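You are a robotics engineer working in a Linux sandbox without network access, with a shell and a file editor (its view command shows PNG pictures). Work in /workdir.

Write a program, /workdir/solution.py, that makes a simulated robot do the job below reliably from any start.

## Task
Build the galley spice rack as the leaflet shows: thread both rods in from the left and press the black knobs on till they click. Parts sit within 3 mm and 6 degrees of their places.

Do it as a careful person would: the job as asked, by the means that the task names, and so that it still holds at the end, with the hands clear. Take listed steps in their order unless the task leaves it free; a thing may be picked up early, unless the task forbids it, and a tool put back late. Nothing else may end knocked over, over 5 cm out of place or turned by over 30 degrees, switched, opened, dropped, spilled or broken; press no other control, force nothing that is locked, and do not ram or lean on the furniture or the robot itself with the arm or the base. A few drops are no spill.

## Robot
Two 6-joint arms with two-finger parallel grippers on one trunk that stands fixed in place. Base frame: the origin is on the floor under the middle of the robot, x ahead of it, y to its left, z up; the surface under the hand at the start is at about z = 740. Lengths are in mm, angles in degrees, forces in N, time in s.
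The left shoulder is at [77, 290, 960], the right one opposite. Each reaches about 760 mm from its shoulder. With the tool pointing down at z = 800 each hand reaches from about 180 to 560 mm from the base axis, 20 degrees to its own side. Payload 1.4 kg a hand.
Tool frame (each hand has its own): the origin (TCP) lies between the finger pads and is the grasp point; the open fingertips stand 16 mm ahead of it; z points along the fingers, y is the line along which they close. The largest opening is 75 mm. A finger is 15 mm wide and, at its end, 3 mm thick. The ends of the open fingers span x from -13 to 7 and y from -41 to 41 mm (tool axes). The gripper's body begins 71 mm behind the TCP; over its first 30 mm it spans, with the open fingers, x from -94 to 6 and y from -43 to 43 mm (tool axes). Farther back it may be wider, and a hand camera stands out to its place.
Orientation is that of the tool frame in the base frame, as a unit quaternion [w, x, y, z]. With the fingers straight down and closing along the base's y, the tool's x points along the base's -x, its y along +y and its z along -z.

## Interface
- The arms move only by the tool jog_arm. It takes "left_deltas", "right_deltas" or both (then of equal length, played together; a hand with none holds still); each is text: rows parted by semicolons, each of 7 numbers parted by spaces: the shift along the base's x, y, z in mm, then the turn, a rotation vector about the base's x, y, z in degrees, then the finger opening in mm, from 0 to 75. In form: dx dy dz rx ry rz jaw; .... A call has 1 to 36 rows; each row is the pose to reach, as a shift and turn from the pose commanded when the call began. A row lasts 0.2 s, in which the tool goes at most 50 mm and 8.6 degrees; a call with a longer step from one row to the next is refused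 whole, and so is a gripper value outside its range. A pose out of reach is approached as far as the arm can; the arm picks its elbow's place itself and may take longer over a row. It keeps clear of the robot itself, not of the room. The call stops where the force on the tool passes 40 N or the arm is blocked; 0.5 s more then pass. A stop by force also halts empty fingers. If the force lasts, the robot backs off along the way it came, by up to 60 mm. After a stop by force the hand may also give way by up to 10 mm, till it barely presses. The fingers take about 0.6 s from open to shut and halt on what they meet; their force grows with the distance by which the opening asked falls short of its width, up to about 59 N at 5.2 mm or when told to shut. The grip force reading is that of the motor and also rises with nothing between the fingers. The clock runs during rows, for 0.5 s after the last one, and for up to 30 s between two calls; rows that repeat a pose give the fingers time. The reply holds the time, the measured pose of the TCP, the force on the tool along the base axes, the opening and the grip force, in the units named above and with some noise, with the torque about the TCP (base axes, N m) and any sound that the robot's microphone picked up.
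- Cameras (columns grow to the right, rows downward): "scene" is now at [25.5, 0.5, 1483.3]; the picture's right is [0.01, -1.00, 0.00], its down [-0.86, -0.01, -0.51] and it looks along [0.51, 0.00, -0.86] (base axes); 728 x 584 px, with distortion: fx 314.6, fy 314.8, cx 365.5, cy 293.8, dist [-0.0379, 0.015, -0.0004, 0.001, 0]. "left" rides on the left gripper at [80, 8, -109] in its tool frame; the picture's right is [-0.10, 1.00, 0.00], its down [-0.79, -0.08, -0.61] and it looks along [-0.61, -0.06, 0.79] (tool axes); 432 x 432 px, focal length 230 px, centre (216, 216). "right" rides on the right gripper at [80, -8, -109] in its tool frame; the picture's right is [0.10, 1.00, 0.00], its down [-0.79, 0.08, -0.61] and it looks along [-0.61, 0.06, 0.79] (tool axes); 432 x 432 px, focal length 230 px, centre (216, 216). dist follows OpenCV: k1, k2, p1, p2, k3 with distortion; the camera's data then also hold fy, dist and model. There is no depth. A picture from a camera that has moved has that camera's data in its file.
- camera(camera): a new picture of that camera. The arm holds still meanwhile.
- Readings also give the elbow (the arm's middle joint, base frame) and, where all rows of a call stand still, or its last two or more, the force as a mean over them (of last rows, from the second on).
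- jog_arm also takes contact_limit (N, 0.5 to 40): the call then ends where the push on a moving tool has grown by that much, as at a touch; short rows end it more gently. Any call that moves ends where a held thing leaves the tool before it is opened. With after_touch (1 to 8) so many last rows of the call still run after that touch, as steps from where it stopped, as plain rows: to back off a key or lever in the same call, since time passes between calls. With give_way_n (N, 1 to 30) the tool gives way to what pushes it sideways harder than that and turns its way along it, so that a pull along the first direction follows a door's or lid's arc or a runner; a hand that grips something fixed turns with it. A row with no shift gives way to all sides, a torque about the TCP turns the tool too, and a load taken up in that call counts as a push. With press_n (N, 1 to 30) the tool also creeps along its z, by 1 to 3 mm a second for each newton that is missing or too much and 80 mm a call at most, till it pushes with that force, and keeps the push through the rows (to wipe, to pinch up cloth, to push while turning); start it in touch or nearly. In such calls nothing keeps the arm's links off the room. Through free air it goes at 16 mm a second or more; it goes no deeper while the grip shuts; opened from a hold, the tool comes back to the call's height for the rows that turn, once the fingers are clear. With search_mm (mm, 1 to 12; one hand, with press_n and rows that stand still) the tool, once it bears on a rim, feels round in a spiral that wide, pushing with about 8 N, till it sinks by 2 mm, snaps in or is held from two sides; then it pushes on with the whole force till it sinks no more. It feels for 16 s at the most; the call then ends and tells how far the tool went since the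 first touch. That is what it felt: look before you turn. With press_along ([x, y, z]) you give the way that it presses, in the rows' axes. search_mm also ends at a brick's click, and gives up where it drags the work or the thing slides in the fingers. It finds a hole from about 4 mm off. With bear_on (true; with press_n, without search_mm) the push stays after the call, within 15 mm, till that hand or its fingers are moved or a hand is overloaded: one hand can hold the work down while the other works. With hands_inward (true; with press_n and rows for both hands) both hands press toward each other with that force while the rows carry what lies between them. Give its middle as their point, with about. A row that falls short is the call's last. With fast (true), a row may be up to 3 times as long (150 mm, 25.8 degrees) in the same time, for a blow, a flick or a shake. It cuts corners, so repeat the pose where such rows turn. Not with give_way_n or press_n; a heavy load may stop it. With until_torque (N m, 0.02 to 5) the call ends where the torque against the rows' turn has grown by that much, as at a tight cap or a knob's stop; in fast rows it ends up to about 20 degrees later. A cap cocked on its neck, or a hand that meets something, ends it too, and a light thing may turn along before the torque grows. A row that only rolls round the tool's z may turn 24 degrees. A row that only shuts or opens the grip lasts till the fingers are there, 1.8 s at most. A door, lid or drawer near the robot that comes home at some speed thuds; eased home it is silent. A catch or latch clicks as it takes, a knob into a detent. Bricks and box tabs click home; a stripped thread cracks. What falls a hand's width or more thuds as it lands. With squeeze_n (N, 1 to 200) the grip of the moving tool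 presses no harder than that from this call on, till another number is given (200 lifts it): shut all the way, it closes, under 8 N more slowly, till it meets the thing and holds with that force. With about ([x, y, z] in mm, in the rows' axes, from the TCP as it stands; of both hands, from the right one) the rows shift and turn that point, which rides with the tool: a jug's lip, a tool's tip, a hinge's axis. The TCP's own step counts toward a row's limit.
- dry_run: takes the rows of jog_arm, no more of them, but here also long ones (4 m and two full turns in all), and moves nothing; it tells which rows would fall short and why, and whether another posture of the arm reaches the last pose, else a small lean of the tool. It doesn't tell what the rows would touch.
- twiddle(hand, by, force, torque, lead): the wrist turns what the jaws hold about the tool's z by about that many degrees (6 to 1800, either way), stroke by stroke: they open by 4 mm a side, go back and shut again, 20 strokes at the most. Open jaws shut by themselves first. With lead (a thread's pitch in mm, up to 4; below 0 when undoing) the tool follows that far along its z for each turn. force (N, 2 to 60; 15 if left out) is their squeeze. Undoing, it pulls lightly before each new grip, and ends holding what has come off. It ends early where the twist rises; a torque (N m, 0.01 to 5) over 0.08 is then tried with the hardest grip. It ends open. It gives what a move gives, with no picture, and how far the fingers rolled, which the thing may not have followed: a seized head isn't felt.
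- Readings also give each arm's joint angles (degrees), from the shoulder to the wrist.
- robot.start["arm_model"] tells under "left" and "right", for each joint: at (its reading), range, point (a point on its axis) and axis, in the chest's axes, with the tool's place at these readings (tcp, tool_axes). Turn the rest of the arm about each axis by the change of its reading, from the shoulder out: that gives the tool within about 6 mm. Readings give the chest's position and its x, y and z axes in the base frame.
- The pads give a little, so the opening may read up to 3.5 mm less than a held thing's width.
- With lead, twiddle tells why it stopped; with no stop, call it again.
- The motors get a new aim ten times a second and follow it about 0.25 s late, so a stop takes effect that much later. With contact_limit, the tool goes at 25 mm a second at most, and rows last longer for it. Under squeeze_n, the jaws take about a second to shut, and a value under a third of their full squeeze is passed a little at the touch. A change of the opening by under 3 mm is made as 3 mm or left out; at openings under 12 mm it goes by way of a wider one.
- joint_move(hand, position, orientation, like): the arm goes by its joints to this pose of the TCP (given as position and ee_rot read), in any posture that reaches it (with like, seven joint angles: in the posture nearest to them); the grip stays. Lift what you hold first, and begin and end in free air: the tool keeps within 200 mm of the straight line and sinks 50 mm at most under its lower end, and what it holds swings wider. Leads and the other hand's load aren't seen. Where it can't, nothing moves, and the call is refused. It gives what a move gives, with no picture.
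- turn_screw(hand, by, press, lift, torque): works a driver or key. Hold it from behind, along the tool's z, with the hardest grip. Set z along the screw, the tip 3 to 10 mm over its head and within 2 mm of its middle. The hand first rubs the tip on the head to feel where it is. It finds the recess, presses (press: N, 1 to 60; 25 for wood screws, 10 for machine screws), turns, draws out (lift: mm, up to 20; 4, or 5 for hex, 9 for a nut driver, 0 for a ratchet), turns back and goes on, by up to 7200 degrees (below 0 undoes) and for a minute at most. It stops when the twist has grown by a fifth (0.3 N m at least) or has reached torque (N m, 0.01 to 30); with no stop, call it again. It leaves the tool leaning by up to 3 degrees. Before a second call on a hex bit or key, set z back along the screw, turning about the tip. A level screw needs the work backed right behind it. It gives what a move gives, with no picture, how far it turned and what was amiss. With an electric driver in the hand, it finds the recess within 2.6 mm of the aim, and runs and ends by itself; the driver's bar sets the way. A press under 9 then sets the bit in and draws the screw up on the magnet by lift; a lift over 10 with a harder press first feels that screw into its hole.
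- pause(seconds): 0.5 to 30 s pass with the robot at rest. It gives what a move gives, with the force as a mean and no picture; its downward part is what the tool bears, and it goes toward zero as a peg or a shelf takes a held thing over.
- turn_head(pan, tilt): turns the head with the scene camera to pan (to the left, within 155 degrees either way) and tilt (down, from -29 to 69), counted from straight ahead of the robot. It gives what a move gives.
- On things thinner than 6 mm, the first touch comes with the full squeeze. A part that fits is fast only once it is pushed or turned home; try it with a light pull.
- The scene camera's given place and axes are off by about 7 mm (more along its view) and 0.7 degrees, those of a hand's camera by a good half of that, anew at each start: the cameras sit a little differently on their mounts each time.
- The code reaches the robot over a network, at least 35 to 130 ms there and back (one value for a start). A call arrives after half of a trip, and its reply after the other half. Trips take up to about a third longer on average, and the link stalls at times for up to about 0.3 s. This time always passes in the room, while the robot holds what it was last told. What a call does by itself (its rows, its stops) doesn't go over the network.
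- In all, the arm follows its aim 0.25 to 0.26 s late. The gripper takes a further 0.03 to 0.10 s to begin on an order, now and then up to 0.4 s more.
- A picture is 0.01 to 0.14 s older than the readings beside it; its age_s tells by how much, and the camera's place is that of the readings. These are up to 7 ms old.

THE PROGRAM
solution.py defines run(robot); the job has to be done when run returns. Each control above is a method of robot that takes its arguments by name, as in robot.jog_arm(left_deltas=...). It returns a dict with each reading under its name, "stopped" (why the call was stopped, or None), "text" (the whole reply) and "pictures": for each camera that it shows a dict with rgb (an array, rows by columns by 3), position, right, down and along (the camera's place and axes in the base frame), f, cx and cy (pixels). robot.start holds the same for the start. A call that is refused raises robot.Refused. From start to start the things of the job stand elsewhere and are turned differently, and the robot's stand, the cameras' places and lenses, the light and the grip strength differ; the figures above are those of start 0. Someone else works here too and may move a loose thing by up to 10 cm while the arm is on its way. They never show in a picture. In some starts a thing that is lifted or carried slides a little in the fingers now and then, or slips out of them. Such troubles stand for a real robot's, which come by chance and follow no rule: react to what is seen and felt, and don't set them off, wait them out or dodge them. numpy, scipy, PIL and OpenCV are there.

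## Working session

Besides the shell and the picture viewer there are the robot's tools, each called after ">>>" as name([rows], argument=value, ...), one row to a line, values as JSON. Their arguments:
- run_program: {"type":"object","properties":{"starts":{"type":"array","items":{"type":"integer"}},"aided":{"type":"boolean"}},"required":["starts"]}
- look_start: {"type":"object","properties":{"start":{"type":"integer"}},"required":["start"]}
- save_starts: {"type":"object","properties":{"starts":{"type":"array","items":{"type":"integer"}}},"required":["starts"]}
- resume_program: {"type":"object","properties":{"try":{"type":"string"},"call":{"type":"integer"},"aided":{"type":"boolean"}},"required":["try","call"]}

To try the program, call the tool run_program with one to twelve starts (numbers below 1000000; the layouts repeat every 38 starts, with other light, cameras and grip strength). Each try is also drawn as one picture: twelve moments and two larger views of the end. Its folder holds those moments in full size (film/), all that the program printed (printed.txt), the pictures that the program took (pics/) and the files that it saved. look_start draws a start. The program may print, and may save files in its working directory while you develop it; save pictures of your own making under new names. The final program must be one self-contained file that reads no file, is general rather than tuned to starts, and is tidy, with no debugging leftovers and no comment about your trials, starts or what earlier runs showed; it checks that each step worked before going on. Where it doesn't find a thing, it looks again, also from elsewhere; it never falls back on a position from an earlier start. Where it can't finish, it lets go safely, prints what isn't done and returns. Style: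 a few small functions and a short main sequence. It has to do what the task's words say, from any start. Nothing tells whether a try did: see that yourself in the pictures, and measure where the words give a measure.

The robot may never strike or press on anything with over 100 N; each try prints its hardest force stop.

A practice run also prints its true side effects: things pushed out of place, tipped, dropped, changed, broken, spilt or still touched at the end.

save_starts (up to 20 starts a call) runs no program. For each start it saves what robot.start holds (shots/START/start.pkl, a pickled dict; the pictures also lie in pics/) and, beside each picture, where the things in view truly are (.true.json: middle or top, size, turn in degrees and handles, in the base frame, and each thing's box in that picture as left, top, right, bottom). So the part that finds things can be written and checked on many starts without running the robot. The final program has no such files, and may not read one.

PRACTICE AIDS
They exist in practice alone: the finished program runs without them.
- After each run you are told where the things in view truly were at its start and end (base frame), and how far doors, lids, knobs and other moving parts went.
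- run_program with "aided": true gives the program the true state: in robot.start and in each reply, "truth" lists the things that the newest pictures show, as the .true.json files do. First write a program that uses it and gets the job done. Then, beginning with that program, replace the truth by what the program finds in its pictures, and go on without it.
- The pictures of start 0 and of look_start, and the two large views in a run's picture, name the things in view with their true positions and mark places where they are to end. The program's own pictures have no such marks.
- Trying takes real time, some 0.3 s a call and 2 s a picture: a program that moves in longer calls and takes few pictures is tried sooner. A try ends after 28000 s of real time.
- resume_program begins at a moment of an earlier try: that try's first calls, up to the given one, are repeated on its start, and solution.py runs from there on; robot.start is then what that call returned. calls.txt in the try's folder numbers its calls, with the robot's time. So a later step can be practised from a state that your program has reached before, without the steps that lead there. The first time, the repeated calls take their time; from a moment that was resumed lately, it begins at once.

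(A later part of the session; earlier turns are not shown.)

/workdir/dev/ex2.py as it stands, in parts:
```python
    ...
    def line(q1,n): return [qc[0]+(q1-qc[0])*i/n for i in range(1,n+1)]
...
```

View /workdir/pics/m.png

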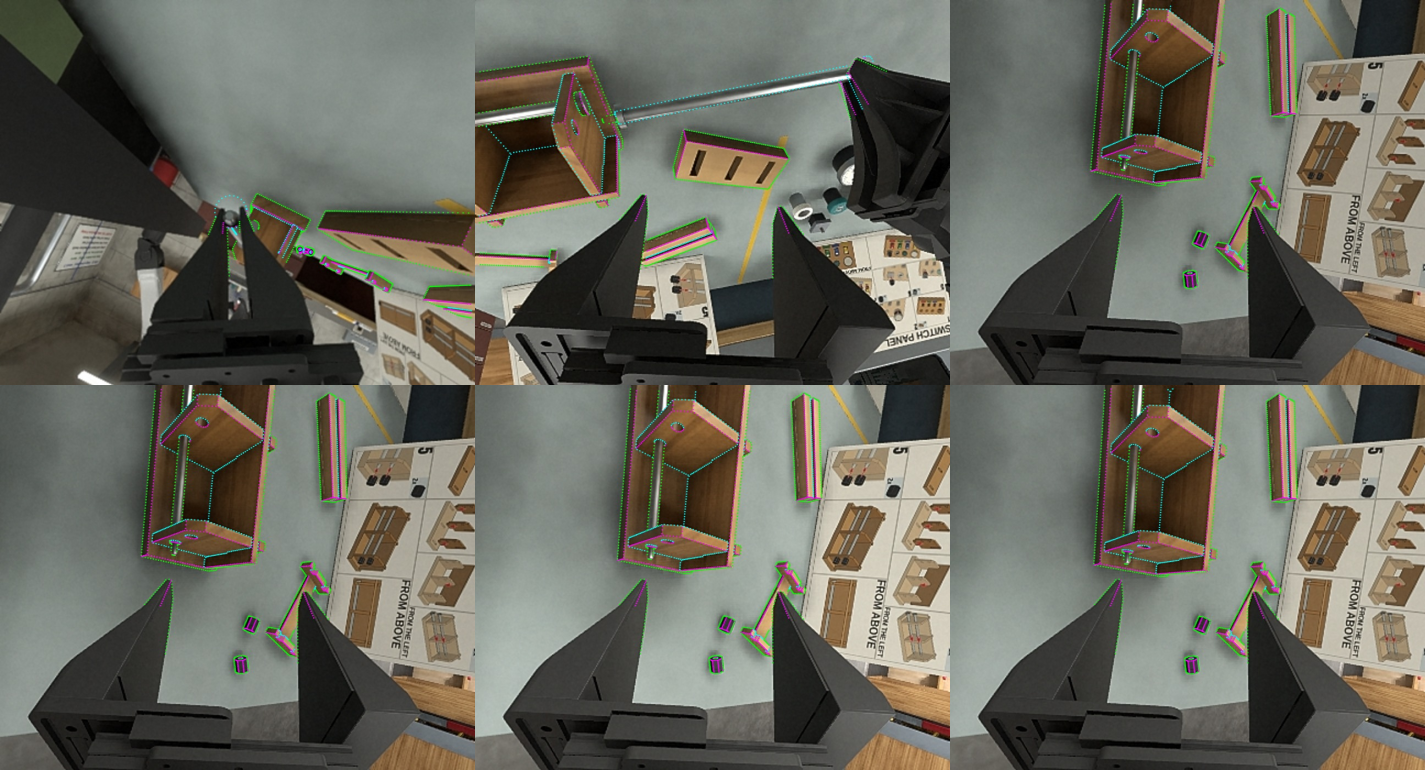

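```bash
cd /workdir && python3 - <<'E'
import cv2,numpy as np
d='runs/099_start154/pics/'
def crop(n):
    im=cv2.resize(cv2.imread(d+f'{n}_left.png')[170:290,160:250],None,fx=4,fy=4,interpolation=cv2.INTER_CUBIC)
    cv2.putText(im,str(n),(3,16),0,0.6,(0,255,255),2)
    for y in range(0,480,80): cv2.line(im,(0,y),(20,y),(0,255,0),1); cv2.line(im,(340,y),(360,y),(0,255,0),1)
    return im
cv2.imwrite('pics/m.png',np.vstack([np.hstack([crop(n) for n in r]) for r in ((390,408,494,575),(656,732,817,915))]))
E
```

```text
(no output)
```

View /workdir/pics/m.png

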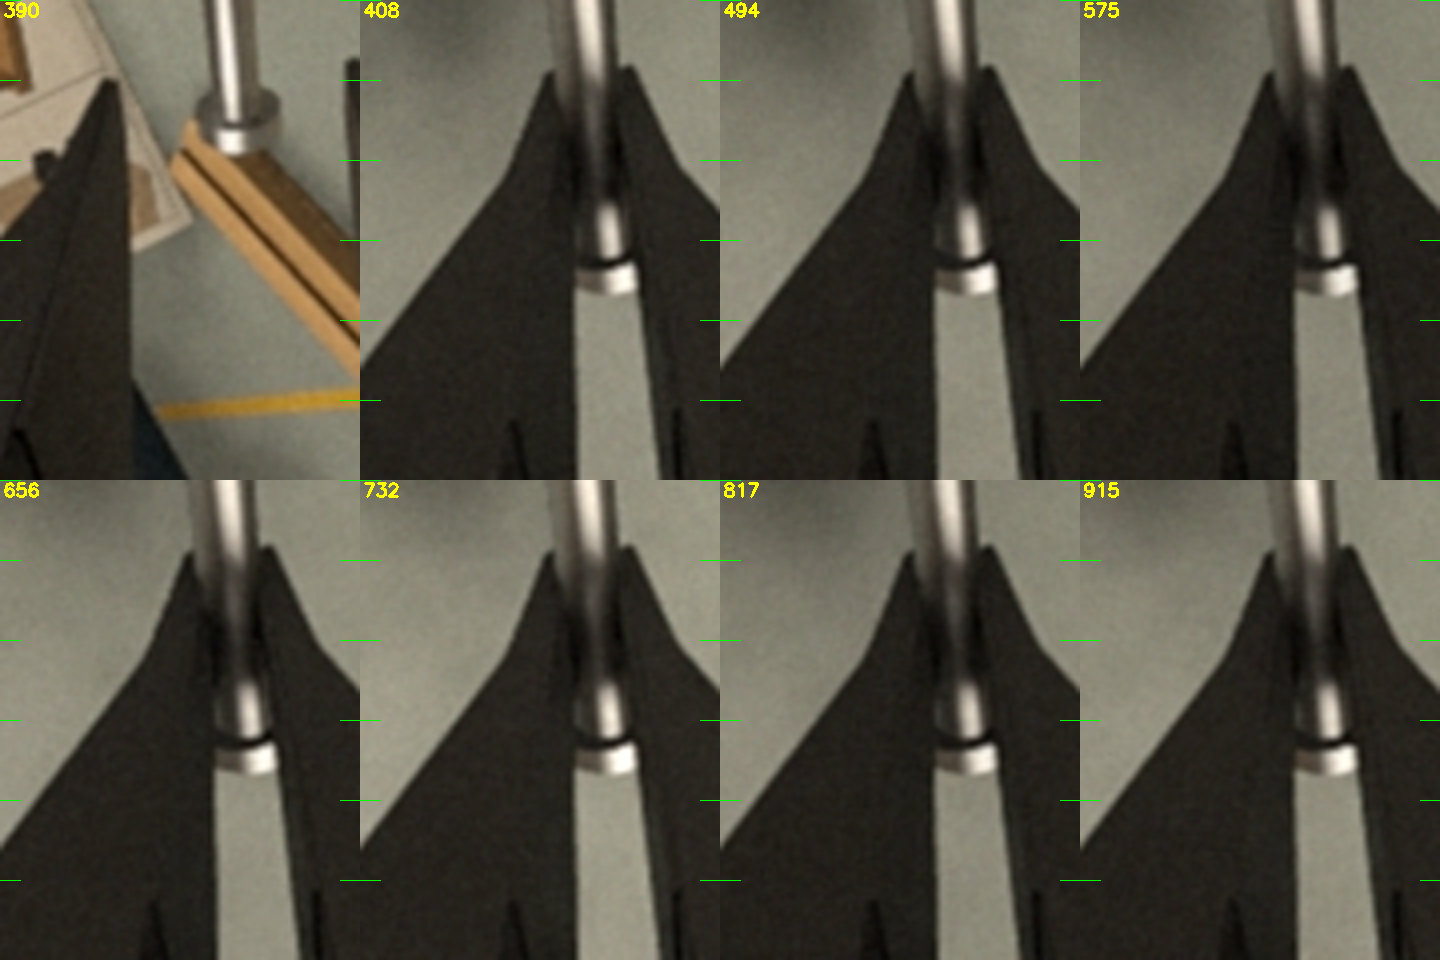

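```bash
cd /workdir && cmp solution.py old/solution_14a.py && echo same && wc -l solution.py && python3 -m py_compile solution.py && echo compiles && grep -nE "open\(|pickle|imwrite|\.save\(|truth|np\.load|json" solution.py; grep -n "print(" solution.py; ls | head -50
```

```text
same
2316 solution.py
compiles
2310:            print(f"Stopped: {trouble}. Not done:", ", ".join([name] + [later[0] for later in todo]))
__pycache__
dev
final.sh
mk.sh
old
pics
runs
shots
solution.py
src
start0
tab.py
```

```bash
cd /workdir && sed -n 1,60p solution.py && echo ... && tail -80 solution.py
```

```text
"""Builds the galley spice rack: base, three uprights, back board, two rods, two knobs."""
import collections
import contextlib
import functools
import itertools
import re

import cv2
import numpy as np
from scipy.linalg import block_diag
from scipy.ndimage import minimum_filter
from scipy.spatial import ConvexHull, cKDTree
from scipy.spatial.transform import Rotation

TABLE = 740.0
EX, EY, EZ = np.eye(3)


class Trouble(Exception):
    """A step did not work out."""


class NoWay(Trouble):
    """An arm can't get to a pose."""


class Lost(Trouble):
    """A thing is not where it was thought to be."""

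    def __init__(self, body):
        super().__init__(f"the {body.name} is not where it was")
        self.body = body


def require(condition, complaint):
    if not condition:
        raise Trouble(complaint)


# ---------------------------------------------------------------- poses (4 x 4, mm, degrees)

def unit(v):
    return np.asarray(v, float) / (np.linalg.norm(v, axis=-1, keepdims=True) + 1e-12)


def shift(*v):
    T = np.eye(4)
    T[:3, 3] = np.ravel(v)
    return T


def turn(*v):
    T = np.eye(4)
    T[:3, :3] = cv2.Rodrigues(np.radians(np.ravel(v).astype(float)))[0]
    return T


def frame(x, y, z, origin):
    T = np.eye(4)
    T[:3] = np.column_stack([x, y, z, origin])
...
    for k, z in enumerate((28, 60)):
        yield "press a knob on", has(7 + k), lambda: add(shop, shop.knobs, hole(shop, 100, z) @ standing(116, 0, 180, 0), [shop.right], fit_knob)


def check_uprights(shop, eye):
    """Looks for any upright that the back board has drawn out of its slot."""
    middle = carry(shop.base.pose, [0, 0, 50])
    seen = view(eye, middle, (260, 340), lambda T: -steepness(eye, middle)(T))
    park(eye)
    for upright in shop.fitted:
        if not seen.get(upright):
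            find_again(shop, upright)


def take_stock(shop, troubles):
    """Looks for whatever is missing, anew if it is missed thrice. What has come off the rack is to be fitted again."""
    trouble = troubles[-1]
    if isinstance(trouble, Lost):
        trouble.body.found &= sum(getattr(earlier, "body", None) is trouble.body for earlier in troubles) % 3 > 0
        find_again(shop, trouble.body)
    for body in shop.world.bodies:
        if not body.located:
            find_again(shop, body)
    if shop.board.parent in shop.hands and not isinstance(trouble, NoWay):
        check_uprights(shop, shop.board.parent.other)
    shop.fitted = [part for part in shop.fitted if part.parent is shop.base]


def recover(shop, troubles):
    """Gets the hands clear after a mishap and takes stock. If an arm finds no way again and again, the rack is to go to another site."""
    for hand in shop.hands:
        if hand.force.any():
            hand.relax()
        hand.back_off()
    if shop.surveyed:
        take_stock(shop, troubles)
    if isinstance(troubles[-1], NoWay):
        for hand in sorted(shop.hands, key=lambda hand: bool(hand.load)):
            with contextlib.suppress(NoWay):
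                park(hand)
        if sum(isinstance(earlier, NoWay) for earlier in troubles) % 3 == 0:
            shop.bad_sites.append(shop.base.pose)
            shop.site = None


def persist(shop, done, step):
    """Tries a step until it is done. Gives the last trouble if it never is."""
    troubles = []
    while len(troubles) < 14:
        try:
            if troubles:
                recover(shop, troubles)
            if not done():
                step()
            return require(done(), "the step did not work out")
        except (Trouble, shop.robot.Refused) as error:
            troubles.append(error)
    return troubles[-1]


def withdraw(shop):
    """Puts down what the hands still hold and takes them clear."""
    for hand in shop.hands:
        persist(shop, lambda: not hand.load, lambda: set_down(hand))
    for hand in shop.hands:
        persist(shop, lambda: parked(hand), lambda: park(hand))


def build(shop):
    todo = steps(shop)
    for name, done, step in todo:
        trouble = persist(shop, done, step)
        if trouble:
            print(f"Stopped: {trouble}. Not done:", ", ".join([name] + [later[0] for later in todo]))
            break
    withdraw(shop)


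def run(robot):
    build(Workshop(robot))
```

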